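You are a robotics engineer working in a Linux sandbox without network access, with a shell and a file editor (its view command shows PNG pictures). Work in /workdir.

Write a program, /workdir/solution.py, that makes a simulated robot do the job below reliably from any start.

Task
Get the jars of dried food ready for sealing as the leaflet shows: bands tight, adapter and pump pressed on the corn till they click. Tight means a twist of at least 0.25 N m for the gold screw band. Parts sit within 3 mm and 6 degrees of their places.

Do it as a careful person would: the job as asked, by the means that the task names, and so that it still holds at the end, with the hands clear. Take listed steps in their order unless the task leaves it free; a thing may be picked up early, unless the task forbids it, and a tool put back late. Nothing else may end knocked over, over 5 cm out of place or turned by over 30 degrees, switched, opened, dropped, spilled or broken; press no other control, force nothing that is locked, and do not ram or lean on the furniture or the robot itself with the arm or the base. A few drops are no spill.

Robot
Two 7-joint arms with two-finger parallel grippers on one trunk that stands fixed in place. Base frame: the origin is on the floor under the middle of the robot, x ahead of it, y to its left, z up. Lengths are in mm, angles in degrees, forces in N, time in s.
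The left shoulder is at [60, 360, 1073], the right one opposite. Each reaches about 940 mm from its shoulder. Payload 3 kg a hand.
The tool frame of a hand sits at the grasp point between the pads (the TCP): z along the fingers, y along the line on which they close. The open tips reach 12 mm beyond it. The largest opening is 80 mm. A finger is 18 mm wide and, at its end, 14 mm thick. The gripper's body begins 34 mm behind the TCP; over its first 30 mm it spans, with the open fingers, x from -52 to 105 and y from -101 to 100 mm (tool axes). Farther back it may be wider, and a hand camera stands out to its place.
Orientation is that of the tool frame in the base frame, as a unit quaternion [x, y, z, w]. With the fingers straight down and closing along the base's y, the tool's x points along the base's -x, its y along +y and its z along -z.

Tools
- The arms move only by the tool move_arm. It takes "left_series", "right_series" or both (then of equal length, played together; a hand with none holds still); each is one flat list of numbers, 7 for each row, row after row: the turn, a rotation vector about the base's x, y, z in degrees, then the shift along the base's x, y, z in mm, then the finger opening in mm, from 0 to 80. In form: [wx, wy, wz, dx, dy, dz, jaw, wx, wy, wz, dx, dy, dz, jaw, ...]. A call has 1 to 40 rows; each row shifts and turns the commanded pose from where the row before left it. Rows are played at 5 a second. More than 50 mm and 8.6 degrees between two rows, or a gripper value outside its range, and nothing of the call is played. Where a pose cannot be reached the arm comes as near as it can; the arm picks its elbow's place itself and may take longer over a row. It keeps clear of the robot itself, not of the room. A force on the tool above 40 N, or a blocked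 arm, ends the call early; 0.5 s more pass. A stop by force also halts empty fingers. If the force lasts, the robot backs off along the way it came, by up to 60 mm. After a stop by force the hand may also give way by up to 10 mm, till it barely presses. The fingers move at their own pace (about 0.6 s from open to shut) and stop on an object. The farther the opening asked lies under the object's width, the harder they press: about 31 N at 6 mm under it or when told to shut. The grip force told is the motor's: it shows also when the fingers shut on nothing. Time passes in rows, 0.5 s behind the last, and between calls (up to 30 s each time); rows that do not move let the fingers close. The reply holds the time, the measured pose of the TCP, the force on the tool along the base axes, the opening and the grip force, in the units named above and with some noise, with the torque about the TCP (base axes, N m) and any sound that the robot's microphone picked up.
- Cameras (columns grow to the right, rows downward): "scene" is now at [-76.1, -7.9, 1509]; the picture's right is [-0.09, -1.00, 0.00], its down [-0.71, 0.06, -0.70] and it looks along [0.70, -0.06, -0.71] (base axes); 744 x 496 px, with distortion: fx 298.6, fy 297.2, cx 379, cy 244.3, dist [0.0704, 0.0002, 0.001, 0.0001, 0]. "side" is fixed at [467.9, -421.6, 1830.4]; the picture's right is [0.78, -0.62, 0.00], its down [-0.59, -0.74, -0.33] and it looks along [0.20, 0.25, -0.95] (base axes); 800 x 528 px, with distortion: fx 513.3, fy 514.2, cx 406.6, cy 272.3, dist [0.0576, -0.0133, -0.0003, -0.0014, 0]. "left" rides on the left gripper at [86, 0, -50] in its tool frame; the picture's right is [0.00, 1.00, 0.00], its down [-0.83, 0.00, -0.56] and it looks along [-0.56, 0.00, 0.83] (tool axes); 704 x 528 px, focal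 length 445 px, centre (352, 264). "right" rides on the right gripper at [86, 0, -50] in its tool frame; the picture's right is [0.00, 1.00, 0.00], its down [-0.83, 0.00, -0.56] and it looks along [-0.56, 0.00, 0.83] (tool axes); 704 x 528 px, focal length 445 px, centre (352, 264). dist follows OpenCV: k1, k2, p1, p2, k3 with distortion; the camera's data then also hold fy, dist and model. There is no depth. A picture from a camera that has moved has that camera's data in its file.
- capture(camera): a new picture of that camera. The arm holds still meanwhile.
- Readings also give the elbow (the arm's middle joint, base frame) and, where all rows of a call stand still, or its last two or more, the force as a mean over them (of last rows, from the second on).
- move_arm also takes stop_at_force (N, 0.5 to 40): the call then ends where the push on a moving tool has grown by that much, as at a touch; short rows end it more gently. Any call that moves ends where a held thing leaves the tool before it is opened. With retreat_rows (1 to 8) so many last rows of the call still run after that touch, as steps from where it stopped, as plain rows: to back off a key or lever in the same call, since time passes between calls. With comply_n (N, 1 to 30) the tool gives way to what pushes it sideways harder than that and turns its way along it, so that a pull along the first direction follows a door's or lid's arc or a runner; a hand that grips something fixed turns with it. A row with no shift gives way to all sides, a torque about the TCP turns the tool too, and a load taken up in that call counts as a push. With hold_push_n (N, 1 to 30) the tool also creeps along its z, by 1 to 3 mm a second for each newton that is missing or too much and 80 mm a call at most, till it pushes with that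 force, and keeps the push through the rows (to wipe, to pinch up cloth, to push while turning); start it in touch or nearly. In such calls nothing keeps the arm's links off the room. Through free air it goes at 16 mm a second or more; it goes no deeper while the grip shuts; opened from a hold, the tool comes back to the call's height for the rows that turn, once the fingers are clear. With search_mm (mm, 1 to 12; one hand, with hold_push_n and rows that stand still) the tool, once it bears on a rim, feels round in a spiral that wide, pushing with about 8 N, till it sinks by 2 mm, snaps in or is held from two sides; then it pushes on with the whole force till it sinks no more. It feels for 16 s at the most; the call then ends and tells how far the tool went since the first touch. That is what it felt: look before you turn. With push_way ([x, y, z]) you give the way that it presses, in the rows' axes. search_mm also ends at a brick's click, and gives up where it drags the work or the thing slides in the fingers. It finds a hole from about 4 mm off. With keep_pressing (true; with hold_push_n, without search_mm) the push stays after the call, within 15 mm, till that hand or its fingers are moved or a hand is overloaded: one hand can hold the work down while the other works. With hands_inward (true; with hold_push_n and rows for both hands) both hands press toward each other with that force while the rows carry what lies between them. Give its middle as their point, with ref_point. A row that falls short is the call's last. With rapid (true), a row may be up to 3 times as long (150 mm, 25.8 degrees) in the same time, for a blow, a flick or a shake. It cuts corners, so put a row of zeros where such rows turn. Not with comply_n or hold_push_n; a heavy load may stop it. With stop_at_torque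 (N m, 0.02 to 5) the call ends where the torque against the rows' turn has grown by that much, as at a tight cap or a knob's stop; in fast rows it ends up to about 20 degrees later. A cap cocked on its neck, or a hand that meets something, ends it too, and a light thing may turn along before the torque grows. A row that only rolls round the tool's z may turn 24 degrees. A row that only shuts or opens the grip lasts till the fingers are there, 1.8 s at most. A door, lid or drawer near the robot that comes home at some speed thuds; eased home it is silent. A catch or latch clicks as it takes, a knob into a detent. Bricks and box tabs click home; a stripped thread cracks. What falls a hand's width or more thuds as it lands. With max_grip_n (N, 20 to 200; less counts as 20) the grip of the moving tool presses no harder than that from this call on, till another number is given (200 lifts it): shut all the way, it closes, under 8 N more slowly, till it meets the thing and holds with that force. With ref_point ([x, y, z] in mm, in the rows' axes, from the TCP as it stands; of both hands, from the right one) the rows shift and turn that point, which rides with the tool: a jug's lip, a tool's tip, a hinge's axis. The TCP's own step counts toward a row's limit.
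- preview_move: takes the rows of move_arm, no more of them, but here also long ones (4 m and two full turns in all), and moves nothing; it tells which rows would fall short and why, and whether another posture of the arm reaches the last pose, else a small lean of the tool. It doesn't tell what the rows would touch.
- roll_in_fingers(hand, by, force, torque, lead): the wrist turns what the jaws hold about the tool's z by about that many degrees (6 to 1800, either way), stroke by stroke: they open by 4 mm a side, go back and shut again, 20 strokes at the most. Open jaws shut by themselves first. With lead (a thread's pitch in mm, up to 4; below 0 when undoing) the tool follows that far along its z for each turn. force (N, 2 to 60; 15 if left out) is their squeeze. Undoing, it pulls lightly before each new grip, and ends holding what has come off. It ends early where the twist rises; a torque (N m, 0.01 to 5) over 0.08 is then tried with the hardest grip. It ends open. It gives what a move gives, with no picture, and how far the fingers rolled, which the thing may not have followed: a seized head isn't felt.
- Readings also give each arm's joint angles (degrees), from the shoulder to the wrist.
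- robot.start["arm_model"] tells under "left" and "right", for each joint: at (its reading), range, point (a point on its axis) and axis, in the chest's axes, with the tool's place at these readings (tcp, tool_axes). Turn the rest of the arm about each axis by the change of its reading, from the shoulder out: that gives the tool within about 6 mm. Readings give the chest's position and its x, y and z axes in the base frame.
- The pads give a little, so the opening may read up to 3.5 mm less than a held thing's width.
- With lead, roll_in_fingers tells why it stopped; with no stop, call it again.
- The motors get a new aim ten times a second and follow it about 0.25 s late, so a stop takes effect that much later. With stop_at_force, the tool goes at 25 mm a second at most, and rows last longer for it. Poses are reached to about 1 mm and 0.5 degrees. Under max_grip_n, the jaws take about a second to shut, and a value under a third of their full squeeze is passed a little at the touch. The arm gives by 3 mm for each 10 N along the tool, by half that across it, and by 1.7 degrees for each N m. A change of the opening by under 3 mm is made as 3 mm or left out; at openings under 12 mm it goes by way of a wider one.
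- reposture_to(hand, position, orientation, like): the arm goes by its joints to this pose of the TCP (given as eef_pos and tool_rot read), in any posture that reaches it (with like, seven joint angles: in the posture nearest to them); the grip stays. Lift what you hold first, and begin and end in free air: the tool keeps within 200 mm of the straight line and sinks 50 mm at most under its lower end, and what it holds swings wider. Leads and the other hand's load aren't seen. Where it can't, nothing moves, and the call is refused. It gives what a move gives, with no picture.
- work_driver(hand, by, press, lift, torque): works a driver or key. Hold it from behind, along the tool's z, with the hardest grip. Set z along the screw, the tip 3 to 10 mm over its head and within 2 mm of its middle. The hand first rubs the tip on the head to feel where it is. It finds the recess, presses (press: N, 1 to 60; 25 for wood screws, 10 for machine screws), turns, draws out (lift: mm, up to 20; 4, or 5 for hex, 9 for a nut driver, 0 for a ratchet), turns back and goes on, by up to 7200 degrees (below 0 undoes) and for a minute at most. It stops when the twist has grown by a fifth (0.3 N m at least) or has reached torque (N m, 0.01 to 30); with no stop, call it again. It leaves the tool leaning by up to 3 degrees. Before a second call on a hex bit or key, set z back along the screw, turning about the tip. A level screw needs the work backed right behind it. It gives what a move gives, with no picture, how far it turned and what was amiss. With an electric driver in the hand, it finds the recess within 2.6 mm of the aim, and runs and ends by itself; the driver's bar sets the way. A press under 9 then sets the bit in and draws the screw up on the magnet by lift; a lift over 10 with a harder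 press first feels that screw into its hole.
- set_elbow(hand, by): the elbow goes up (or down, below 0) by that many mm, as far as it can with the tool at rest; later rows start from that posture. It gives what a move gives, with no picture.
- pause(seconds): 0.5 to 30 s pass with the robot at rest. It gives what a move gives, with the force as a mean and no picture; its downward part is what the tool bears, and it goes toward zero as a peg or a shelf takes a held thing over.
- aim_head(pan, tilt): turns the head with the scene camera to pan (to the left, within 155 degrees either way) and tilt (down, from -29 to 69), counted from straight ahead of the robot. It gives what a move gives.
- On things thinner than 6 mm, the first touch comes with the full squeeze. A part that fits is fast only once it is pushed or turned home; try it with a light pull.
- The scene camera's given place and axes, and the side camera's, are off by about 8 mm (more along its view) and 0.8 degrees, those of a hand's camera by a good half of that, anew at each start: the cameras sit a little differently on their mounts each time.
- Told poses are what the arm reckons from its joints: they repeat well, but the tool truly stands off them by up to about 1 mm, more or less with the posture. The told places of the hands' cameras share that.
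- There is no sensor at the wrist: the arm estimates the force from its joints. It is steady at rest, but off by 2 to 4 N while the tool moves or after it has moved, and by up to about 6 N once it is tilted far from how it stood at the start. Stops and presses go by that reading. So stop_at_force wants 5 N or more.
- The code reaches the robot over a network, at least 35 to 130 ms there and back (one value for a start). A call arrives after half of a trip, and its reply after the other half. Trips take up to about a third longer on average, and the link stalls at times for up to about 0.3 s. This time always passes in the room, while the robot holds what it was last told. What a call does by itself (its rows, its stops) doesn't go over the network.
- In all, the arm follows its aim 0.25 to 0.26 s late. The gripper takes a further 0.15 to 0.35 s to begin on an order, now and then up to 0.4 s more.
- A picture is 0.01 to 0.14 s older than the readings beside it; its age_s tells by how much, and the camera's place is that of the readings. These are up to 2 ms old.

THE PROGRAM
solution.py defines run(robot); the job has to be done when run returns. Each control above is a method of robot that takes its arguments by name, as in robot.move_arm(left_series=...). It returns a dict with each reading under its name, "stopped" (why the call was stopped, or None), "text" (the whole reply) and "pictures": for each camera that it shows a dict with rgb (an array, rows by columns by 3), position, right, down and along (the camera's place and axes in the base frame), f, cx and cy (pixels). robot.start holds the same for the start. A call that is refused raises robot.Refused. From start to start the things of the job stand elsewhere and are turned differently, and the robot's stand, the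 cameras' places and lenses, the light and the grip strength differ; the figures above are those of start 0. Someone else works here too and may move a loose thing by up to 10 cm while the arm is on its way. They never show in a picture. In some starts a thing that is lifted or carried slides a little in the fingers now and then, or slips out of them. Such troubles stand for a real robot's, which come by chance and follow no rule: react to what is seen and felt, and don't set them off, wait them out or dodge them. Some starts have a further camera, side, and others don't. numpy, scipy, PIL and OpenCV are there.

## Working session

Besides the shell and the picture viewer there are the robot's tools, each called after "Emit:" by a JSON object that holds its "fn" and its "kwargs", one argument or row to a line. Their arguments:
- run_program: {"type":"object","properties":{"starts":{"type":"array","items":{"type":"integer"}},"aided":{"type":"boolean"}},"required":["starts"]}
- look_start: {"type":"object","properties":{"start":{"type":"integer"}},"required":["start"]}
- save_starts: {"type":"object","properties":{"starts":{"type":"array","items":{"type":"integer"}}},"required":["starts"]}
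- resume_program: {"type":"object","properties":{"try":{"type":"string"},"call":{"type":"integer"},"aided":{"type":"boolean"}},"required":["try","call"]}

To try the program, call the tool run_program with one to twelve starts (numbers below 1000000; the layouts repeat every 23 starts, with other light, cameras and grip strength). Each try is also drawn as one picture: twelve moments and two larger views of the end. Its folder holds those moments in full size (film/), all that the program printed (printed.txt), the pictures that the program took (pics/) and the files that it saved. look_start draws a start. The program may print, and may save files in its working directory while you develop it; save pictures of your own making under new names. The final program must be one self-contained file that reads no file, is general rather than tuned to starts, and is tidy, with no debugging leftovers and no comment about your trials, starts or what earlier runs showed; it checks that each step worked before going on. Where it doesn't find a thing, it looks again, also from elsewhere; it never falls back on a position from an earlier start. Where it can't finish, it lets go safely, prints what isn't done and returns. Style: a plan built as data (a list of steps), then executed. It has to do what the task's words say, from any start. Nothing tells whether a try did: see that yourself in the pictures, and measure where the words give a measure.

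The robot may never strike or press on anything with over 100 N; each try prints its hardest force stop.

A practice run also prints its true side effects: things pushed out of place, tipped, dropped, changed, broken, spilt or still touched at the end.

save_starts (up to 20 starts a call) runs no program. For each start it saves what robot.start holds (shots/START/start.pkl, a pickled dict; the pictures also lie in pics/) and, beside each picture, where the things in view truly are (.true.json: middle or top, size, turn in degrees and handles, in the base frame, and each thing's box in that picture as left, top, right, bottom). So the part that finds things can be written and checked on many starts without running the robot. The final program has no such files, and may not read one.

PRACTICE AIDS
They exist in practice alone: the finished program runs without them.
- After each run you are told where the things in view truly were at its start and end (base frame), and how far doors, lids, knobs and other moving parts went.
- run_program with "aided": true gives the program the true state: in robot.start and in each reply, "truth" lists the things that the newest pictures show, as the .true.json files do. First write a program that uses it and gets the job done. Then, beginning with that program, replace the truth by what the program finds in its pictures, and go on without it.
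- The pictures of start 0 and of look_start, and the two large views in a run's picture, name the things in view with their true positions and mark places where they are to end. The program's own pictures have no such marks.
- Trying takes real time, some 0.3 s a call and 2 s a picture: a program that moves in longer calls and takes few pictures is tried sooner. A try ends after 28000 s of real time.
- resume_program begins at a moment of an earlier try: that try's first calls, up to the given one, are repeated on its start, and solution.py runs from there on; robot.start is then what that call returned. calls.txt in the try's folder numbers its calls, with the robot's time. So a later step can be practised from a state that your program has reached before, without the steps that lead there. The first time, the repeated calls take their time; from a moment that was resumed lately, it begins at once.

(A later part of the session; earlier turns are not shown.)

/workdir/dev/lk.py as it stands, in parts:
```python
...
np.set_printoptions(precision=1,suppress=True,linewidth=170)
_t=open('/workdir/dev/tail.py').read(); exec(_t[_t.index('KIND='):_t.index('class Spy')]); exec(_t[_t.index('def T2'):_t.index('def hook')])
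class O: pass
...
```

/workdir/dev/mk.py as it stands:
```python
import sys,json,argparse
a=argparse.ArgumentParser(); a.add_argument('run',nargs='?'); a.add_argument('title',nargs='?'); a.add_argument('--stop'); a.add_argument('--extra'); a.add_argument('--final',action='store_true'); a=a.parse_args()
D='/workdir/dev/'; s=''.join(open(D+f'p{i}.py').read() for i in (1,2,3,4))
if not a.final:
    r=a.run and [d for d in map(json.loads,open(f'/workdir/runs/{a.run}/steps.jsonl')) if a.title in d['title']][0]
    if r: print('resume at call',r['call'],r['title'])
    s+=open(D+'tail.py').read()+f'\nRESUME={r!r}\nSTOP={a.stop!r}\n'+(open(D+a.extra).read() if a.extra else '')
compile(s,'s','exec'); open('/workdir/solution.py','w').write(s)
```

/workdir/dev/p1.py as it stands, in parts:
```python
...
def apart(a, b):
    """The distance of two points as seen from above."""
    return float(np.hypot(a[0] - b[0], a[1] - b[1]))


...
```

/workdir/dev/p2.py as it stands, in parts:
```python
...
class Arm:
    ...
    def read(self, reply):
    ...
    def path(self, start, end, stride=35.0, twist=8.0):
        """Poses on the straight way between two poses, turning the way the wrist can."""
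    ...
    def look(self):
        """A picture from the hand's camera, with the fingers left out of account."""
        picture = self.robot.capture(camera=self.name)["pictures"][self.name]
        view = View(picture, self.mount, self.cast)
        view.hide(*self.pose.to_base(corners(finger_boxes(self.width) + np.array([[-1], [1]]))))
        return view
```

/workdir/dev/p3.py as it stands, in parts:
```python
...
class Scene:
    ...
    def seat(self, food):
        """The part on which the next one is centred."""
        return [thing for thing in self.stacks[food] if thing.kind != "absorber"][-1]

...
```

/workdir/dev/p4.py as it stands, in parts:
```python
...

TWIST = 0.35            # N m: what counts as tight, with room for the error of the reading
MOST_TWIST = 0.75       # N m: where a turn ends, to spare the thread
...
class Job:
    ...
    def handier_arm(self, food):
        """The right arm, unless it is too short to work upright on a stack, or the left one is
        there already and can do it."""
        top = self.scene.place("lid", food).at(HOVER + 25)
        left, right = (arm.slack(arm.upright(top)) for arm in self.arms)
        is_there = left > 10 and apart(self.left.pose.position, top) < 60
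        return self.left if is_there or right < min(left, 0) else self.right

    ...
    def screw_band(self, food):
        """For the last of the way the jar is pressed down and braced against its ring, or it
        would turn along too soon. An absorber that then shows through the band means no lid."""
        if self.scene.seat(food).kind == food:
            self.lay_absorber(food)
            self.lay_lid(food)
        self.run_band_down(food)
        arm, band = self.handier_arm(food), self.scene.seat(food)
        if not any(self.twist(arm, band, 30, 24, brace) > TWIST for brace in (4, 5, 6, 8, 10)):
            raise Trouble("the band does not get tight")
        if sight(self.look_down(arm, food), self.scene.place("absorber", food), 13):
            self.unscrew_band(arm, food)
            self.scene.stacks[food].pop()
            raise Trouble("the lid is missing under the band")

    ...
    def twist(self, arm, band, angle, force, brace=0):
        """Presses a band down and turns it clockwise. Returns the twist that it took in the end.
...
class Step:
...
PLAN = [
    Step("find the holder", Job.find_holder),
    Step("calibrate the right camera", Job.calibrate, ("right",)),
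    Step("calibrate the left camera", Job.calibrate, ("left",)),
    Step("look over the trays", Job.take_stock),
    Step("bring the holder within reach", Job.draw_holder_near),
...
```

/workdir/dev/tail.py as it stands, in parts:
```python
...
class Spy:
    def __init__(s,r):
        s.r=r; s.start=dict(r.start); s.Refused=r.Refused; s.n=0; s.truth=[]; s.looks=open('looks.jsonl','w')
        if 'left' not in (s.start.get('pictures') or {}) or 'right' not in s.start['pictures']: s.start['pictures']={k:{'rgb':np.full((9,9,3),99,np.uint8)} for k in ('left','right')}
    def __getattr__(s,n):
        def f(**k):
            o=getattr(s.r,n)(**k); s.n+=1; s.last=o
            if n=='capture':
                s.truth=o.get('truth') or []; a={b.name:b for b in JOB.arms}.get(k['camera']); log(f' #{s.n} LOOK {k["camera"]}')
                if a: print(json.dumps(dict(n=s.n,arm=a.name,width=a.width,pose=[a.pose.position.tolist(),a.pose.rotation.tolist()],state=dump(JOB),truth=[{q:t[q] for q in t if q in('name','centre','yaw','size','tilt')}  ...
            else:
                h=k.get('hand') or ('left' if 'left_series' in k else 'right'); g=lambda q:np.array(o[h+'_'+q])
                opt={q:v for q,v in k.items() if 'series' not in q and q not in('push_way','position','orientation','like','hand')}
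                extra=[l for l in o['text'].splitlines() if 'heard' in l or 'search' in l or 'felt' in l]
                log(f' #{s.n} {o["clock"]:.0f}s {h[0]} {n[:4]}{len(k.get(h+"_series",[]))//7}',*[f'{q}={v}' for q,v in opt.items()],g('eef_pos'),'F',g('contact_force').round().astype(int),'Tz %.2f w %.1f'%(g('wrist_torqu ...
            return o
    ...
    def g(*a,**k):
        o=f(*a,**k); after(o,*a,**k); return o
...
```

View /workdir/dev/leaf.png

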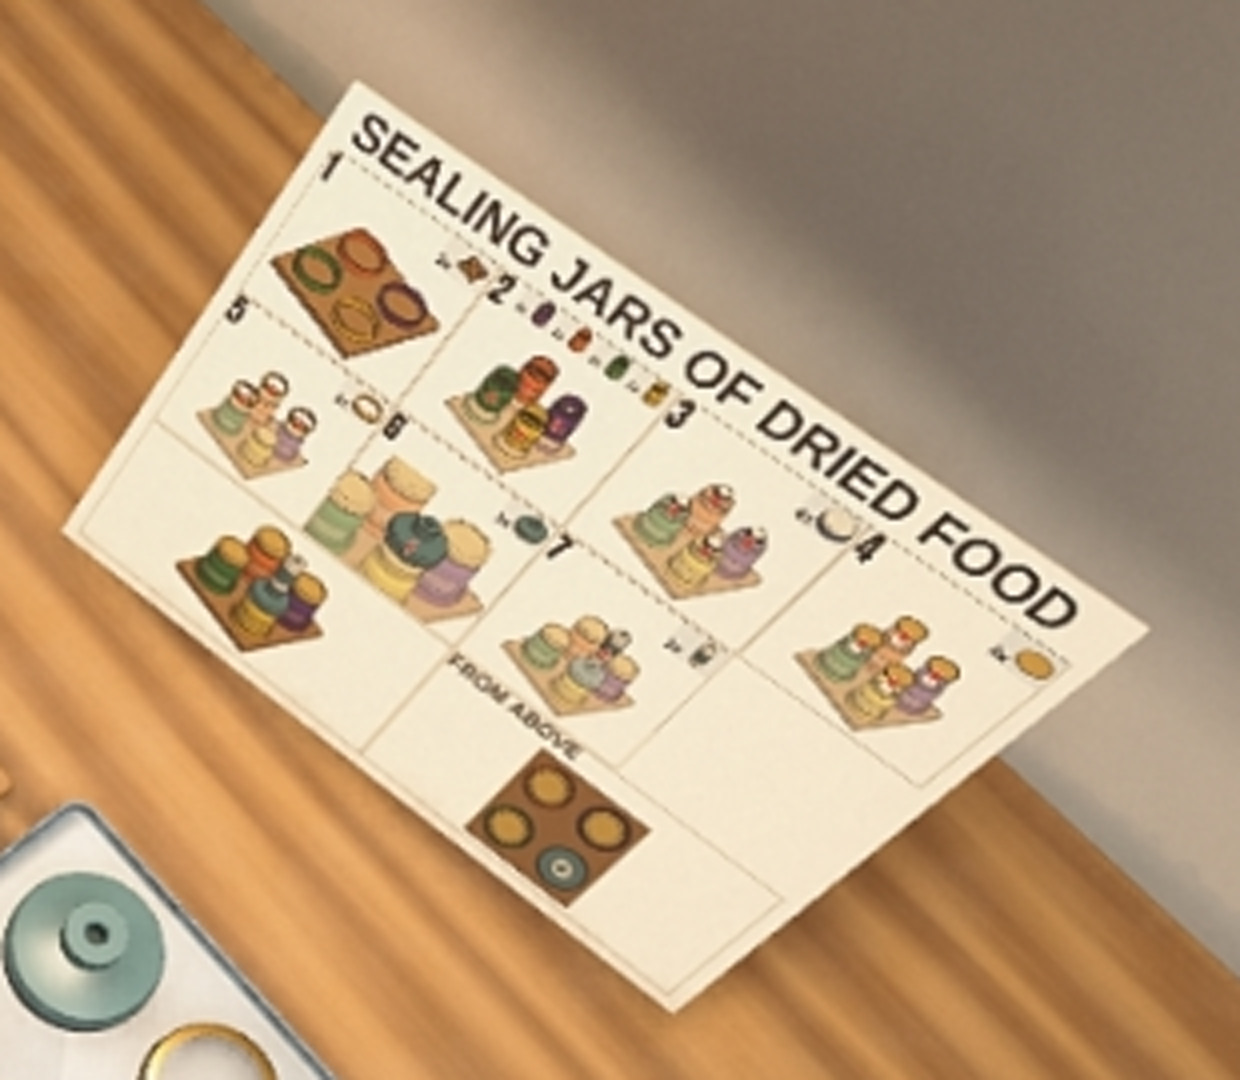

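```bash
cd /workdir && ls runs | grep -E "^02[5-8]"; for r in runs/026* runs/025*; do echo $r; grep -h "hold_push_n" -A1 $r/log.txt | cut -c1-170 | tail -40; cat $r/printed.txt | head -30 | cut -c1-200; done
```

```text
025_start0
026_start1
027_start1
028_start1
runs/026_start1
 #229 513s r move19 hold_push_n=23 stop_at_torque=0.3 [ 580.2 -101.2  853. ] F [ 0 -2 23] Tz 0.25 w 72.3 j3 -4 ey -261 
 #230 LOOK right
--
 #238 528s r move19 hold_push_n=23 stop_at_torque=0.3 [ 581.4 -101.1  854.8] F [-2  1 21] Tz 0.31 w 70.5 j3 -3 ey -262 
 #239 LOOK right
--
 #247 542s r move19 hold_push_n=23 stop_at_torque=0.3 [ 580.9 -100.3  853. ] F [-6  4 23] Tz 0.33 w 72.3 j3 -2 ey -263 
 #248 LOOK right
--
 #256 555s r move19 hold_push_n=12 stop_at_torque=0.3 [ 581.1 -101.2  855.7] F [-3  5 13] Tz 0.36 w 70.5 j3 -1 ey -266 
 #257 LOOK right
--
 #265 567s r move19 hold_push_n=23 stop_at_torque=0.3 [ 581.2 -101.   853.1] F [-3 -1  0] Tz 0.04 w 72.0 j3 4 ey -278 row 12 (right): the torque grew by the amount 
 #266 LOOK right
--
 #274 578s r move19 hold_push_n=23 stop_at_torque=0.4 [ 580.9 -101.1  853.1] F [-3 -1  1] Tz 0.05 w 71.7 j3 5 ey -278 row 11 (right): the torque grew by the amount 
 #275 LOOK right
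--
 #283 590s r move19 hold_push_n=23 stop_at_torque=0.5 [ 581.4 -101.   853.3] F [-8  3 22] Tz 0.43 w 71.4 j3 -1 ey -266 
 #284 LOOK right
([579.0, -102.0, 808.0], 163.0, [637.0, -155.0])
23 0 0.3 False roll -40 dT 0.22 Fl 1 x 0.8 [579.0, -101.0, 808.0] 124.0 [637.0, -155.0]
23 3 0.3 False roll -39 dT 0.24 Fl -2 x 1.6 [581.0, -101.0, 808.0] 86.0 [637.0, -155.0]
23 5 0.3 False roll -39 dT 0.23 Fl -7 x 0.7 [580.0, -100.0, 808.0] 48.0 [637.0, -155.0]
12 5 0.3 False roll -39 dT 0.38 Fl -6 x 1.5 [581.0, -101.0, 808.0] 9.0 [637.0, -155.0]
23 7 0.3 True roll -3 dT 0.00 Fl -2 x 1.4 [581.0, -101.0, 808.0] 5.0 [637.0, -155.0]
23 7 0.4 True roll -1 dT -0.01 Fl -2 x 1.3 [581.0, -101.0, 808.0] 3.0 [637.0, -155.0]
23 7 0.5 False roll -39 dT 0.39 Fl -8 x 1.6 [581.0, -101.0, 808.0] -37.0 [637.0, -155.0]
runs/025_start0
 #483 1064s l move8 hold_push_n=12 [ 735.5 -162.8  964.6] F [ 0  1 11] Tz -0.19 w 39.2 j3 51 ey 278 
 #484 1066s l move3 [ 735.7 -163.   965. ] F [0 1 2] Tz -0.19 w 39.2 j3 51 ey 276 
--
 #487 1068s l move8 hold_push_n=24 [ 735.5 -161.   963.3] F [ 1  2 23] Tz 0.01 w 39.2 j3 51 ey 280  heard: snap
 #488 1070s l move5 [ 736.2 -162.4  963.5] F [1 3 4] Tz -0.13 w 39.2 j3 51 ey 277 
```

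```bash
cd /workdir && python - <<'E'
import json,glob,numpy as np,collections,re
S=collections.defaultdict(list)
for f in sorted(glob.glob('/workdir/runs/089*/exp.jsonl')):
    for R in map(json.loads,open(f)):
        ph={p['name']:p for p in R['ph']}
        if R['stopped']: continue
        S[f[14:26]].append(ph['push']['T'][2]-ph['open']['T'][2])
for k,v in S.items(): print(k,len(v),'%.2f'%np.mean(v))
# run-down at 8 N and first braced twists, by start, over all dev runs
S=collections.defaultdict(lambda: collections.defaultdict(list))
for f in sorted(glob.glob('/workdir/runs/0[4-9]*/log.txt')):
    for l in open(f):
        m=re.search(r'hold_push_n=24 stop_at_torque=[\d.]+ .* Tz (-?[\d.]+)',l)
        if m: S[int(f.split('start')[1].split('/')[0])][f[14:17]].append(float(m.group(1)))
for k in sorted(S): print(k,*['%s:%.2f(%d)'%(r,np.mean(v),len(v)) for r,v in S[k].items()])
E
```

```text
089_start136 106 0.52
089_start20/ 96 0.57
089_start35/ 101 0.57
089_start40/ 100 0.55
089_start41/ 105 0.52
089_start54/ 98 0.55
0 063:0.55(27) 066:0.61(24)
4 043:0.48(5)
5 063:0.34(11)
11 041:0.44(3)
12 041:0.53(3) 042:0.52(5) 045:0.52(3) 066:0.60(24)
13 041:0.55(3) 077:0.54(3)
14 041:0.53(4)
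15 041:0.42(3)
16 041:0.52(3)
17 042:0.49(3) 043:0.52(3) 045:0.56(4)
18 042:0.46(4) 043:0.71(3) 045:0.68(3)
19 042:0.45(3)
20 043:0.60(3) 077:0.63(3) 078:0.42(5) 088:0.62(1) 089:0.58(108) 090:0.47(144) 091:0.43(9)
21 043:0.48(4)
23 046:0.68(3)
24 046:0.50(3)
25 046:0.66(3)
26 046:-0.04(3)
27 046:0.58(3) 092:0.62(3)
28 046:0.65(3)
29 048:0.41(3)
30 050:0.58(3)
31 048:0.68(3) 087:0.58(3)
32 048:0.41(3) 077:0.30(3) 078:0.48(4)
33 048:0.47(3)
34 050:0.54(4)
35 077:0.42(4) 088:0.47(1) 089:0.50(108) 090:0.42(144)
36 050:0.44(3)
37 050:0.46(3)
38 050:0.56(4)
39 050:0.51(4)
40 056:0.51(3) 087:0.39(6) 088:0.46(1) 089:0.45(108)
41 056:0.48(3) 087:0.42(5) 088:0.53(1) 089:0.50(108) 090:0.38(144) 092:0.35(4)
42 050:0.46(3)
43 048:0.56(3) 087:0.48(4) 091:0.35(8)
44 048:0.73(3)
45 050:0.61(3)
46 077:0.64(3) 078:0.64(3)
49 056:0.59(3) 077:0.58(3) 090:0.41(144)
50 056:0.43(3)
53 056:0.50(3)
54 056:0.49(3) 077:0.35(5) 078:0.51(3) 088:0.53(1) 089:0.44(108) 091:0.30(9)
65 056:0.71(3)
66 056:0.49(3)
125 063:0.64(29) 066:0.67(24) 077:0.57(4)
127 063:0.44(8) 066:0.40(24) 077:0.41(3)
131 077:0.54(3)
136 087:0.38(4) 088:0.56(1) 089:0.47(108) 092:0.40(4)
142 087:0.45(4)
```

```bash
cd /workdir && cat dev/ed.py && python - <<'E'
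import sys; sys.path.insert(0,'dev')
def sub(p,a,b):
    s=open(p).read(); assert s.count(a)==1,(s.count(a),a); open(p,'w').write(s.replace(a,b))
sub('dev/p4.py','''        """For the last of the way the jar is pressed down and braced against its ring, or it
        would turn along too soon. An absorber that then shows through the band means no lid."""
''','''        """For the last of the way the jar is pressed down, or it would turn along too soon. Only
        if that is not enough is it also braced against its ring, which may tip it. An absorber
        that shows through the band in the end means that the lid is missing."""
''')
sub('dev/p4.py','''        if not any(self.twist(arm, band, 30, 24, brace) > TWIST for brace in (4, 5, 6, 8, 10)):
''','''        if not any(self.twist(arm, band, 30, 25, brace) > TWIST for brace in (0, 0, 0, 0, 3, 5, 7)):
''')
sub('dev/p4.py','TWIST = 0.35 ','TWIST = 0.32 ')
sub('dev/tail.py','''                extra=[l for l''','''                T=o.get('truth') or []; J=[t for t in T if 'dried' in t['name'] and apart(t['centre'],g('eef_pos'))<40]
                if J:
                    near=lambda w:next(([t['centre'],t['yaw'],t['tilt']] for t in T if w in t['name'] and apart(t['centre'],J[0]['centre'])<25),None)
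                    print(json.dumps(dict(n=s.n,food=J[0]['name'][13:],opt=opt,rows=len(k.get(h+'_series',[]))//7,p=g('eef_pos'),F=g('contact_force'),T=g('wrist_torque'),w=g('gripper_width'),G=g('gripper_force'),stop=o['stopped'],**{w:near(w) for w in('dried','absorber','lid','band')}),default=lambda x:np.asarray(x).tolist()),file=s.trace,flush=True)
                extra=[l for l''')
sub('dev/tail.py',"s.looks=open('looks.jsonl','w')","s.looks=open('looks.jsonl','w'); s.trace=open('trace.jsonl','w')")
E
cat > dev/x21.py <<'E'

ATTEMPTS=4
def experiment(job,food):
    job.screw_band(food); arm=job.handier_arm(food)
    for force in (22,25,28,28,25,22,25,28,22): job.twist(arm,job.scene.seat(food),30,force)
    arm.look()
PLAN[5:]=[s for s in PLAN[5:17] if 'corn' not in s.title]+[Step('screw a band on the '+f,experiment,(f,)) for f in FOODS if f!='corn']
E
python dev/mk.py --extra x21.py
```

```text
def sub(f,a,b,count=1):
    f='/workdir/dev/'+f; p=open(f).read(); assert a in p,(f,a[:60]); open(f,'w').write(p.replace(a,b) if count==0 else p.replace(a,b,count))
def between(f,a,z,b):
    """replaces from a up to (not including) z"""
    f='/workdir/dev/'+f; p=open(f).read(); i=p.index(a); j=p.index(z,i+1) if z else len(p); open(f,'w').write(p[:i]+b+p[j:])
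```

Emit:
{"fn": "run_program", "kwargs": {
  "starts": [1,156,151,54,32,127,5,20],
  "aided": true
}}

```text
start 1: the program ran to its end; ended at 1115 s after 597 calls; force stops 0; side effects: none; picture: runs/096_start1/film.png
truly, at the start (base frame, mm): jar holder middle [738.0, -176.0, 758.0], turned -87.0 degrees; jar of dried corn middle [591.0, 35.0, 793.0], turned -90.0 degrees; oxygen absorber middle [510.0, 96.0, 748.0], turned -87.0 degrees; gold jar lid middle [572.0, -377.0, 758.0], turned -89.0 degrees; jar of dried peas middle [591.0, 135.0, 793.0], turned -90.0 degrees; oxygen absorber middle [633.0, 250.0, 752.0], turned -117.0 degrees; gold jar lid middle [573.0, -477.0, 758.0], turned -89.0 degrees; jar of dried carrots middle [695.0, 35.0, 793.0], turned -90.0 degrees; oxygen absorber middle [749.0, 207.0, 752.0], turned -87.0 degrees; gold jar lid middle [676.0, -376.0, 758.0], turned -89.0 degrees; jar of dried beets middle [695.0, 135.0, 793.0], turned -90.0 degrees; oxygen absorber middle [830.0, 243.0, 752.0], turned -145.0 degrees; gold jar lid middle [677.0, -476.0, 758.0], turned -89.0 degrees; gold screw band middle [574.0, -577.0, 753.0], turned -89.0 degrees; gold screw band middle [678.0, -576.0, 753.0], turned -89.0 degrees; gold screw band middle [780.0, -527.0, 753.0], turned -7.0 degrees
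truly, at the end (base frame, mm): jar holder middle [637.0, -155.0, 758.0], turned -87.0 degrees; jar of dried corn middle [591.0, 35.0, 793.0], turned -90.0 degrees; oxygen absorber middle [702.0, -208.0, 835.0], turned 89.0 degrees; gold jar lid middle [572.0, -377.0, 758.0], turned -89.0 degrees; jar of dried peas middle [579.0, -99.0, 808.0], turned -33.0 degrees; oxygen absorber middle [695.0, -95.0, 835.0], turned 24.0 degrees; gold jar lid middle [695.0, -93.0, 857.0], turned 23.0 degrees; jar of dried carrots middle [695.0, -93.0, 808.0], turned -96.0 degrees; oxygen absorber middle [579.0, -98.0, 835.0], turned 20.0 degrees; gold jar lid middle [701.0, -208.0, 857.0], turned -60.0 degrees; jar of dried beets middle [701.0, -209.0, 808.0], turned -119.0 degrees; oxygen absorber middle [830.0, 243.0, 752.0], turned -145.0 degrees; gold jar lid middle [579.0, -99.0, 857.0], turned 13.0 degrees; gold screw band middle [701.0, -209.0, 852.0], turned 121.0 degrees; gold screw band middle [695.0, -93.0, 852.0], turned 79.0 degrees; gold screw band middle [579.0, -99.0, 852.0], turned -174.0 degrees
The jars are ready for sealing.

start 156: the program ran to its end; ended at 1195 s after 614 calls; force stops 0; side effects: none; picture: runs/096_start156/film.png
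truly, at the start (base frame, mm): jar holder middle [767.0, -92.0, 758.0], turned -90.0 degrees; jar of dried corn middle [664.0, 116.0, 793.0], turned -78.0 degrees; oxygen absorber middle [618.0, 330.0, 752.0], turned 168.0 degrees; gold jar lid middle [641.0, -275.0, 758.0], turned -90.0 degrees; jar of dried peas middle [631.0, 209.0, 793.0], turned -166.0 degrees; oxygen absorber middle [679.0, 329.0, 752.0], turned -78.0 degrees; gold jar lid middle [641.0, -375.0, 758.0], turned -90.0 degrees; jar of dried carrots middle [766.0, 137.0, 793.0], turned -78.0 degrees; oxygen absorber middle [752.0, 367.0, 752.0], turned -23.0 degrees; gold jar lid middle [745.0, -275.0, 758.0], turned -90.0 degrees; jar of dried beets middle [745.0, 235.0, 793.0], turned -78.0 degrees; oxygen absorber middle [832.0, 301.0, 752.0], turned -67.0 degrees; gold jar lid middle [745.0, -375.0, 758.0], turned -90.0 degrees; gold screw band middle [641.0, -475.0, 753.0], turned -90.0 degrees; gold screw band middle [745.0, -475.0, 753.0], turned -90.0 degrees; gold screw band middle [840.0, -426.0, 753.0], turned 173.0 degrees
truly, at the end (base frame, mm): jar holder middle [695.0, -82.0, 758.0], turned -90.0 degrees; jar of dried corn middle [664.0, 116.0, 793.0], turned -78.0 degrees; oxygen absorber middle [755.0, -141.0, 835.0], turned -31.0 degrees; gold jar lid middle [641.0, -275.0, 758.0], turned -90.0 degrees; jar of dried peas middle [641.0, -23.0, 808.0], turned -141.0 degrees; oxygen absorber middle [755.0, -27.0, 835.0], turned 35.0 degrees; gold jar lid middle [756.0, -24.0, 857.0], turned 123.0 degrees; jar of dried carrots middle [756.0, -24.0, 808.0], turned -74.0 degrees; oxygen absorber middle [752.0, 367.0, 752.0], turned -23.0 degrees; gold jar lid middle [755.0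, -138.0, 857.0], turned -31.0 degrees; jar of dried beets middle [755.0, -139.0, 808.0], turned -108.0 degrees; oxygen absorber middle [640.0, -23.0, 835.0], turned 0.0 degrees; gold jar lid middle [641.0, -23.0, 857.0], turned -13.0 degrees; gold screw band middle [755.0, -139.0, 852.0], turned 125.0 degrees; gold screw band middle [756.0, -24.0, 852.0], turned -174.0 degrees; gold screw band middle [641.0, -23.0, 852.0], turned -16.0 degrees
stand the peas in the holder: the peas is not to be seen where it was
The jars are ready for sealing.

start 151: the program ran to its end; ended at 1257 s after 655 calls; force stops 0; side effects: none; picture: runs/096_start151/film.png
truly, at the start (base frame, mm): jar holder middle [817.0, -123.0, 758.0], turned -90.0 degrees; jar of dried corn middle [641.0, 85.0, 793.0], turned -90.0 degrees; oxygen absorber middle [605.0, 307.0, 752.0], turned -130.0 degrees; gold jar lid middle [636.0, -309.0, 758.0], turned -92.0 degrees; jar of dried peas middle [641.0, 185.0, 793.0], turned -90.0 degrees; oxygen absorber middle [703.0, 263.0, 752.0], turned -11.0 degrees; gold jar lid middle [632.0, -409.0, 758.0], turned -92.0 degrees; jar of dried carrots middle [745.0, 85.0, 793.0], turned -90.0 degrees; oxygen absorber middle [771.0, 263.0, 752.0], turned 20.0 degrees; gold jar lid middle [740.0, -313.0, 758.0], turned -92.0 degrees; jar of dried beets middle [745.0, 185.0, 793.0], turned -90.0 degrees; oxygen absorber middle [858.0, 220.0, 752.0], turned -162.0 degrees; gold jar lid middle [736.0, -413.0, 758.0], turned -92.0 degrees; gold screw band middle [628.0, -509.0, 753.0], turned -92.0 degrees; gold screw band middle [727.0, -502.0, 753.0], turned 74.0 degrees; gold screw band middle [836.0, -517.0, 753.0], turned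 -92.0 degrees
truly, at the end (base frame, mm): jar holder middle [687.0, -98.0, 758.0], turned -92.0 degrees; jar of dried corn middle [641.0, 85.0, 793.0], turned -90.0 degrees; oxygen absorber middle [605.0, 307.0, 752.0], turned -130.0 degrees; gold jar lid middle [636.0, -309.0, 758.0], turned -92.0 degrees; jar of dried peas middle [633.0, -39.0, 808.0], turned -60.0 degrees; oxygen absorber middle [750.0, -42.0, 835.0], turned 70.0 degrees; gold jar lid middle [750.0, -41.0, 857.0], turned -21.0 degrees; jar of dried carrots middle [750.0, -42.0, 808.0], turned -129.0 degrees; oxygen absorber middle [634.0, -39.0, 835.0], turned 70.0 degrees; gold jar lid middle [746.0, -156.0, 857.0], turned -43.0 degrees; jar of dried beets middle [746.0, -156.0, 808.0], turned -160.0 degrees; oxygen absorber middle [746.0, -157.0, 835.0], turned -97.0 degrees; gold jar lid middle [633.0, -39.0, 857.0], turned -38.0 degrees; gold screw band middle [750.0, -42.0, 852.0], turned 132.0 degrees; gold screw band middle [633.0, -39.0, 852.0], turned -151.0 degrees; gold screw band middle [746.0, -156.0, 852.0], turned 73.0 degrees
The jars are ready for sealing.

start 54: the program ran to its end; ended at 1099 s after 562 calls; force stops 0; side effects: none; picture: runs/096_start54/film.png
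truly, at the start (base frame, mm): jar holder middle [693.0, -29.0, 758.0], turned -92.0 degrees; jar of dried corn middle [541.0, 185.0, 793.0], turned -90.0 degrees; oxygen absorber middle [526.0, 411.0, 752.0], turned -61.0 degrees; gold jar lid middle [521.0, -227.0, 758.0], turned -89.0 degrees; jar of dried peas middle [541.0, 285.0, 793.0], turned -90.0 degrees; oxygen absorber middle [617.0, 404.0, 752.0], turned -12.0 degrees; gold jar lid middle [522.0, -327.0, 758.0], turned -89.0 degrees; jar of dried carrots middle [645.0, 185.0, 793.0], turned -90.0 degrees; oxygen absorber middle [676.0, 370.0, 752.0], turned 167.0 degrees; gold jar lid middle [625.0, -226.0, 758.0], turned -89.0 degrees; jar of dried beets middle [645.0, 285.0, 793.0], turned -90.0 degrees; oxygen absorber middle [771.0, 380.0, 752.0], turned -63.0 degrees; gold jar lid middle [626.0, -326.0, 758.0], turned -89.0 degrees; gold screw band middle [523.0, -427.0, 753.0], turned -89.0 degrees; gold screw band middle [627.0, -426.0, 753.0], turned -89.0 degrees; gold screw band middle [715.0, -387.0, 753.0], turned -83.0 degrees
truly, at the end (base frame, mm): jar holder middle [679.0, -27.0, 758.0], turned -93.0 degrees; jar of dried corn middle [541.0, 185.0, 793.0], turned -90.0 degrees; oxygen absorber middle [526.0, 411.0, 752.0], turned -61.0 degrees; gold jar lid middle [521.0, -227.0, 758.0], turned -89.0 degrees; jar of dried peas middle [627.0, 34.0, 808.0], turned -6.0 degrees; oxygen absorber middle [741.0, 28.0, 835.0], turned 143.0 degrees; gold jar lid middle [742.0, 29.0, 857.0], turned 131.0 degrees; jar of dried carrots middle [742.0, 29.0, 808.0], turned -75.0 degrees; oxygen absorber middle [628.0, 34.0, 835.0], turned -79.0 degrees; gold jar lid middle [738.0, -87.0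, 857.0], turned -50.0 degrees; jar of dried beets middle [738.0, -87.0, 808.0], turned 148.0 degrees; oxygen absorber middle [738.0, -87.0, 835.0], turned 6.0 degrees; gold jar lid middle [627.0, 34.0, 857.0], turned 13.0 degrees; gold screw band middle [738.0, -87.0, 852.0], turned 104.0 degrees; gold screw band middle [742.0, 29.0, 852.0], turned -171.0 degrees; gold screw band middle [627.0, 34.0, 852.0], turned 117.0 degrees
The jars are ready for sealing.

start 32: the program ran to its end; ended at 1199 s after 663 calls; force stops 0; side effects: none; picture: runs/096_start32/film.png
truly, at the start (base frame, mm): jar holder middle [729.0, 35.0, 758.0], turned -100.0 degrees; jar of dried corn middle [604.0, 238.0, 793.0], turned -89.0 degrees; oxygen absorber middle [596.0, 462.0, 752.0], turned 77.0 degrees; gold jar lid middle [574.0, -177.0, 758.0], turned -88.0 degrees; jar of dried peas middle [614.0, 339.0, 793.0], turned -98.0 degrees; oxygen absorber middle [665.0, 428.0, 752.0], turned 136.0 degrees; gold jar lid middle [577.0, -277.0, 758.0], turned -88.0 degrees; jar of dried carrots middle [708.0, 240.0, 793.0], turned -89.0 degrees; oxygen absorber middle [737.0, 475.0, 752.0], turned 97.0 degrees; gold jar lid middle [678.0, -173.0, 758.0], turned -88.0 degrees; jar of dried beets middle [705.0, 340.0, 793.0], turned -89.0 degrees; oxygen absorber middle [829.0, 431.0, 752.0], turned 153.0 degrees; gold jar lid middle [681.0, -273.0, 758.0], turned -88.0 degrees; gold screw band middle [581.0, -377.0, 753.0], turned -88.0 degrees; gold screw band middle [685.0, -373.0, 753.0], turned -88.0 degrees; gold screw band middle [783.0, -310.0, 753.0], turned -46.0 degrees
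truly, at the end (base frame, mm): jar holder middle [640.0, 34.0, 758.0], turned -99.0 degrees; jar of dried corn middle [604.0, 238.0, 793.0], turned -89.0 degrees; oxygen absorber middle [709.0, 83.0, 835.0], turned -141.0 degrees; gold jar lid middle [574.0, -177.0, 758.0], turned -88.0 degrees; jar of dried peas middle [595.0, 100.0, 808.0], turned -66.0 degrees; oxygen absorber middle [594.0, 100.0, 835.0], turned -163.0 degrees; gold jar lid middle [708.0, 82.0, 857.0], turned -173.0 degrees; jar of dried carrots middle [708.0, 83.0, 808.0], turned 13.0 degrees; oxygen absorber middle [690.0, -32.0, 835.0], turned -130.0 degrees; gold jar lid middle [690.0, -32.0, 857.0], turned -33.0 degrees; jar of dried beets middle [690.0, -32.0, 808.0], turned 34.0 degrees; oxygen absorber middle [829.0, 431.0, 752.0], turned 153.0 degrees; gold jar lid middle [594.0, 100.0, 857.0], turned 71.0 degrees; gold screw band middle [690.0, -32.0, 852.0], turned 109.0 degrees; gold screw band middle [708.0, 83.0, 852.0], turned 168.0 degrees; gold screw band middle [595.0, 100.0, 852.0], turned -161.0 degrees
The jars are ready for sealing.

start 127: the program ran to its end; ended at 1149 s after 616 calls; force stops 0; side effects: none; picture: runs/096_start127/film.png
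truly, at the start (base frame, mm): jar holder middle [757.0, -74.0, 758.0], turned -177.0 degrees; jar of dried corn middle [592.0, 140.0, 793.0], turned -91.0 degrees; oxygen absorber middle [568.0, 320.0, 752.0], turned -123.0 degrees; gold jar lid middle [593.0, -268.0, 758.0], turned -91.0 degrees; jar of dried peas middle [593.0, 240.0, 793.0], turned -91.0 degrees; oxygen absorber middle [654.0, 344.0, 752.0], turned -91.0 degrees; gold jar lid middle [590.0, -368.0, 758.0], turned -91.0 degrees; jar of dried carrots middle [696.0, 138.0, 793.0], turned -91.0 degrees; oxygen absorber middle [716.0, 359.0, 752.0], turned -13.0 degrees; gold jar lid middle [697.0, -271.0, 758.0], turned -91.0 degrees; jar of dried beets middle [697.0, 238.0, 793.0], turned -91.0 degrees; oxygen absorber middle [784.0, 254.0, 752.0], turned -96.0 degrees; gold jar lid middle [694.0, -371.0, 758.0], turned -91.0 degrees; gold screw band middle [588.0, -468.0, 753.0], turned -91.0 degrees; gold screw band middle [692.0, -471.0, 753.0], turned -91.0 degrees; gold screw band middle [809.0, -395.0, 753.0], turned -20.0 degrees
truly, at the end (base frame, mm): jar holder middle [707.0, -62.0, 758.0], turned -178.0 degrees; jar of dried corn middle [592.0, 140.0, 793.0], turned -91.0 degrees; oxygen absorber middle [765.0, -122.0, 835.0], turned 129.0 degrees; gold jar lid middle [593.0, -268.0, 758.0], turned -91.0 degrees; jar of dried peas middle [763.0, -5.0, 808.0], turned -91.0 degrees; oxygen absorber middle [652.0, -125.0, 835.0], turned 84.0 degrees; gold jar lid middle [767.0, -120.0, 857.0], turned 41.0 degrees; jar of dried carrots middle [767.0, -120.0, 808.0], turned 51.0 degrees; oxygen absorber middle [716.0, 359.0, 752.0], turned -13.0 degrees; gold jar lid middle [652.0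, -124.0, 857.0], turned -88.0 degrees; jar of dried beets middle [652.0, -124.0, 808.0], turned -36.0 degrees; oxygen absorber middle [763.0, -7.0, 835.0], turned -36.0 degrees; gold jar lid middle [763.0, -5.0, 857.0], turned 76.0 degrees; gold screw band middle [652.0, -124.0, 852.0], turned 77.0 degrees; gold screw band middle [763.0, -5.0, 852.0], turned 160.0 degrees; gold screw band middle [767.0, -120.0, 852.0], turned -105.0 degrees
The jars are ready for sealing.

start 5: the program ran to its end; ended at 1104 s after 590 calls; force stops 0; side effects: none; picture: runs/096_start5/film.png
truly, at the start (base frame, mm): jar holder middle [742.0, 28.0, 758.0], turned -97.0 degrees; jar of dried corn middle [641.0, 235.0, 793.0], turned -90.0 degrees; oxygen absorber middle [557.0, 457.0, 748.0], turned 50.0 degrees; gold jar lid middle [612.0, -177.0, 758.0], turned -89.0 degrees; jar of dried peas middle [641.0, 335.0, 793.0], turned -90.0 degrees; oxygen absorber middle [658.0, 426.0, 752.0], turned 124.0 degrees; gold jar lid middle [613.0, -277.0, 758.0], turned -89.0 degrees; jar of dried carrots middle [745.0, 235.0, 793.0], turned -90.0 degrees; oxygen absorber middle [760.0, 425.0, 752.0], turned 8.0 degrees; gold jar lid middle [716.0, -176.0, 758.0], turned -89.0 degrees; jar of dried beets middle [745.0, 335.0, 793.0], turned -90.0 degrees; oxygen absorber middle [848.0, 407.0, 752.0], turned 83.0 degrees; gold jar lid middle [717.0, -276.0, 758.0], turned -89.0 degrees; gold screw band middle [596.0, -377.0, 753.0], turned -119.0 degrees; gold screw band middle [718.0, -376.0, 753.0], turned -89.0 degrees; gold screw band middle [822.0, -374.0, 753.0], turned -89.0 degrees
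truly, at the end (base frame, mm): jar holder middle [650.0, 20.0, 758.0], turned -97.0 degrees; jar of dried corn middle [641.0, 235.0, 793.0], turned -90.0 degrees; oxygen absorber middle [704.0, -43.0, 835.0], turned 78.0 degrees; gold jar lid middle [612.0, -177.0, 758.0], turned -89.0 degrees; jar of dried peas middle [602.0, 84.0, 808.0], turned -2.0 degrees; oxygen absorber middle [718.0, 71.0, 835.0], turned -134.0 degrees; gold jar lid middle [717.0, 71.0, 857.0], turned 102.0 degrees; jar of dried carrots middle [717.0, 71.0, 808.0], turned 3.0 degrees; oxygen absorber middle [603.0, 84.0, 835.0], turned 133.0 degrees; gold jar lid middle [704.0, -44.0, 857.0], turned -3.0 degrees; jar of dried beets middle [704.0, -43.0, 808.0], turned -93.0 degrees; oxygen absorber middle [848.0, 407.0, 752.0], turned 83.0 degrees; gold jar lid middle [602.0, 84.0, 857.0], turned 108.0 degrees; gold screw band middle [704.0, -43.0, 852.0], turned 83.0 degrees; gold screw band middle [602.0, 84.0, 852.0], turned 173.0 degrees; gold screw band middle [717.0, 71.0, 852.0], turned 167.0 degrees
The jars are ready for sealing.

start 20: the program ran to its end; ended at 1128 s after 579 calls; force stops 0; side effects: none; picture: runs/096_start20/film.png
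truly, at the start (base frame, mm): jar holder middle [712.0, -120.0, 758.0], turned -7.0 degrees; jar of dried corn middle [535.0, 71.0, 793.0], turned -109.0 degrees; oxygen absorber middle [530.0, 290.0, 752.0], turned -90.0 degrees; gold jar lid middle [541.0, -325.0, 758.0], turned -90.0 degrees; jar of dried peas middle [533.0, 200.0, 793.0], turned -46.0 degrees; oxygen absorber middle [588.0, 311.0, 752.0], turned 167.0 degrees; gold jar lid middle [541.0, -425.0, 758.0], turned -90.0 degrees; jar of dried carrots middle [645.0, 85.0, 793.0], turned -90.0 degrees; oxygen absorber middle [722.0, 218.0, 752.0], turned 169.0 degrees; gold jar lid middle [645.0, -325.0, 758.0], turned -90.0 degrees; jar of dried beets middle [645.0, 185.0, 793.0], turned -90.0 degrees; oxygen absorber middle [742.0, 301.0, 752.0], turned -116.0 degrees; gold jar lid middle [645.0, -425.0, 758.0], turned -90.0 degrees; gold screw band middle [541.0, -525.0, 753.0], turned -90.0 degrees; gold screw band middle [645.0, -525.0, 753.0], turned -90.0 degrees; gold screw band middle [746.0, -451.0, 753.0], turned -139.0 degrees
truly, at the end (base frame, mm): jar holder middle [675.0, -118.0, 758.0], turned -7.0 degrees; jar of dried corn middle [535.0, 71.0, 793.0], turned -109.0 degrees; oxygen absorber middle [740.0, -64.0, 835.0], turned 105.0 degrees; gold jar lid middle [541.0, -325.0, 758.0], turned -90.0 degrees; jar of dried peas middle [611.0, -164.0, 808.0], turned -7.0 degrees; oxygen absorber middle [588.0, 311.0, 752.0], turned 167.0 degrees; gold jar lid middle [625.0, -50.0, 857.0], turned 30.0 degrees; jar of dried carrots middle [625.0, -50.0, 808.0], turned 70.0 degrees; oxygen absorber middle [611.0, -165.0, 835.0], turned -121.0 degrees; gold jar lid middle [739.0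, -63.0, 857.0], turned -74.0 degrees; jar of dried beets middle [739.0, -64.0, 808.0], turned -44.0 degrees; oxygen absorber middle [626.0, -51.0, 835.0], turned 34.0 degrees; gold jar lid middle [612.0, -164.0, 857.0], turned 31.0 degrees; gold screw band middle [739.0, -64.0, 852.0], turned 80.0 degrees; gold screw band middle [625.0, -50.0, 852.0], turned 85.0 degrees; gold screw band middle [611.0, -164.0, 852.0], turned 76.0 degrees
The jars are ready for sealing.
```

```bash
cd /workdir && ls runs | tail -12 && grep "twist (" runs/096*/log.txt | head -20; ls runs/096_1* 
```

```text
093_start157
093_start158
094_start156
095_start156
096_start1
096_start127
096_start151
096_start156
096_start20
096_start32
096_start5
096_start54
runs/096_start1/log.txt:   twist ('r', 270, 8) 0.01
runs/096_start1/log.txt:   twist ('r', 30, 25, 0) 0.35
runs/096_start1/log.txt:   twist ('r', 30, 22) 0.36
runs/096_start1/log.txt:   twist ('r', 30, 25) 0.33
runs/096_start1/log.txt:   twist ('r', 30, 28) 0.48
runs/096_start1/log.txt:   twist ('r', 30, 28) 0.47
runs/096_start1/log.txt:   twist ('r', 30, 25) 0.29
runs/096_start1/log.txt:   twist ('r', 30, 22) 0.20
runs/096_start1/log.txt:   twist ('r', 30, 25) 0.47
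runs/096_start1/log.txt:   twist ('r', 30, 28) 0.49
runs/096_start1/log.txt:   twist ('r', 30, 22) 0.48
runs/096_start1/log.txt:   twist ('r', 270, 8) 0.00
runs/096_start1/log.txt:   twist ('r', 30, 25, 0) 0.37
runs/096_start1/log.txt:   twist ('r', 30, 22) 0.54
runs/096_start1/log.txt:   twist ('r', 30, 25) 0.53
runs/096_start1/log.txt:   twist ('r', 30, 28) 0.67
runs/096_start1/log.txt:   twist ('r', 30, 28) 0.50
runs/096_start1/log.txt:   twist ('r', 30, 25) 0.39
runs/096_start1/log.txt:   twist ('r', 30, 22) 0.30
runs/096_start1/log.txt:   twist ('r', 30, 25) 0.42ls: cannot access 'runs/096_1*': No such file or directory
```

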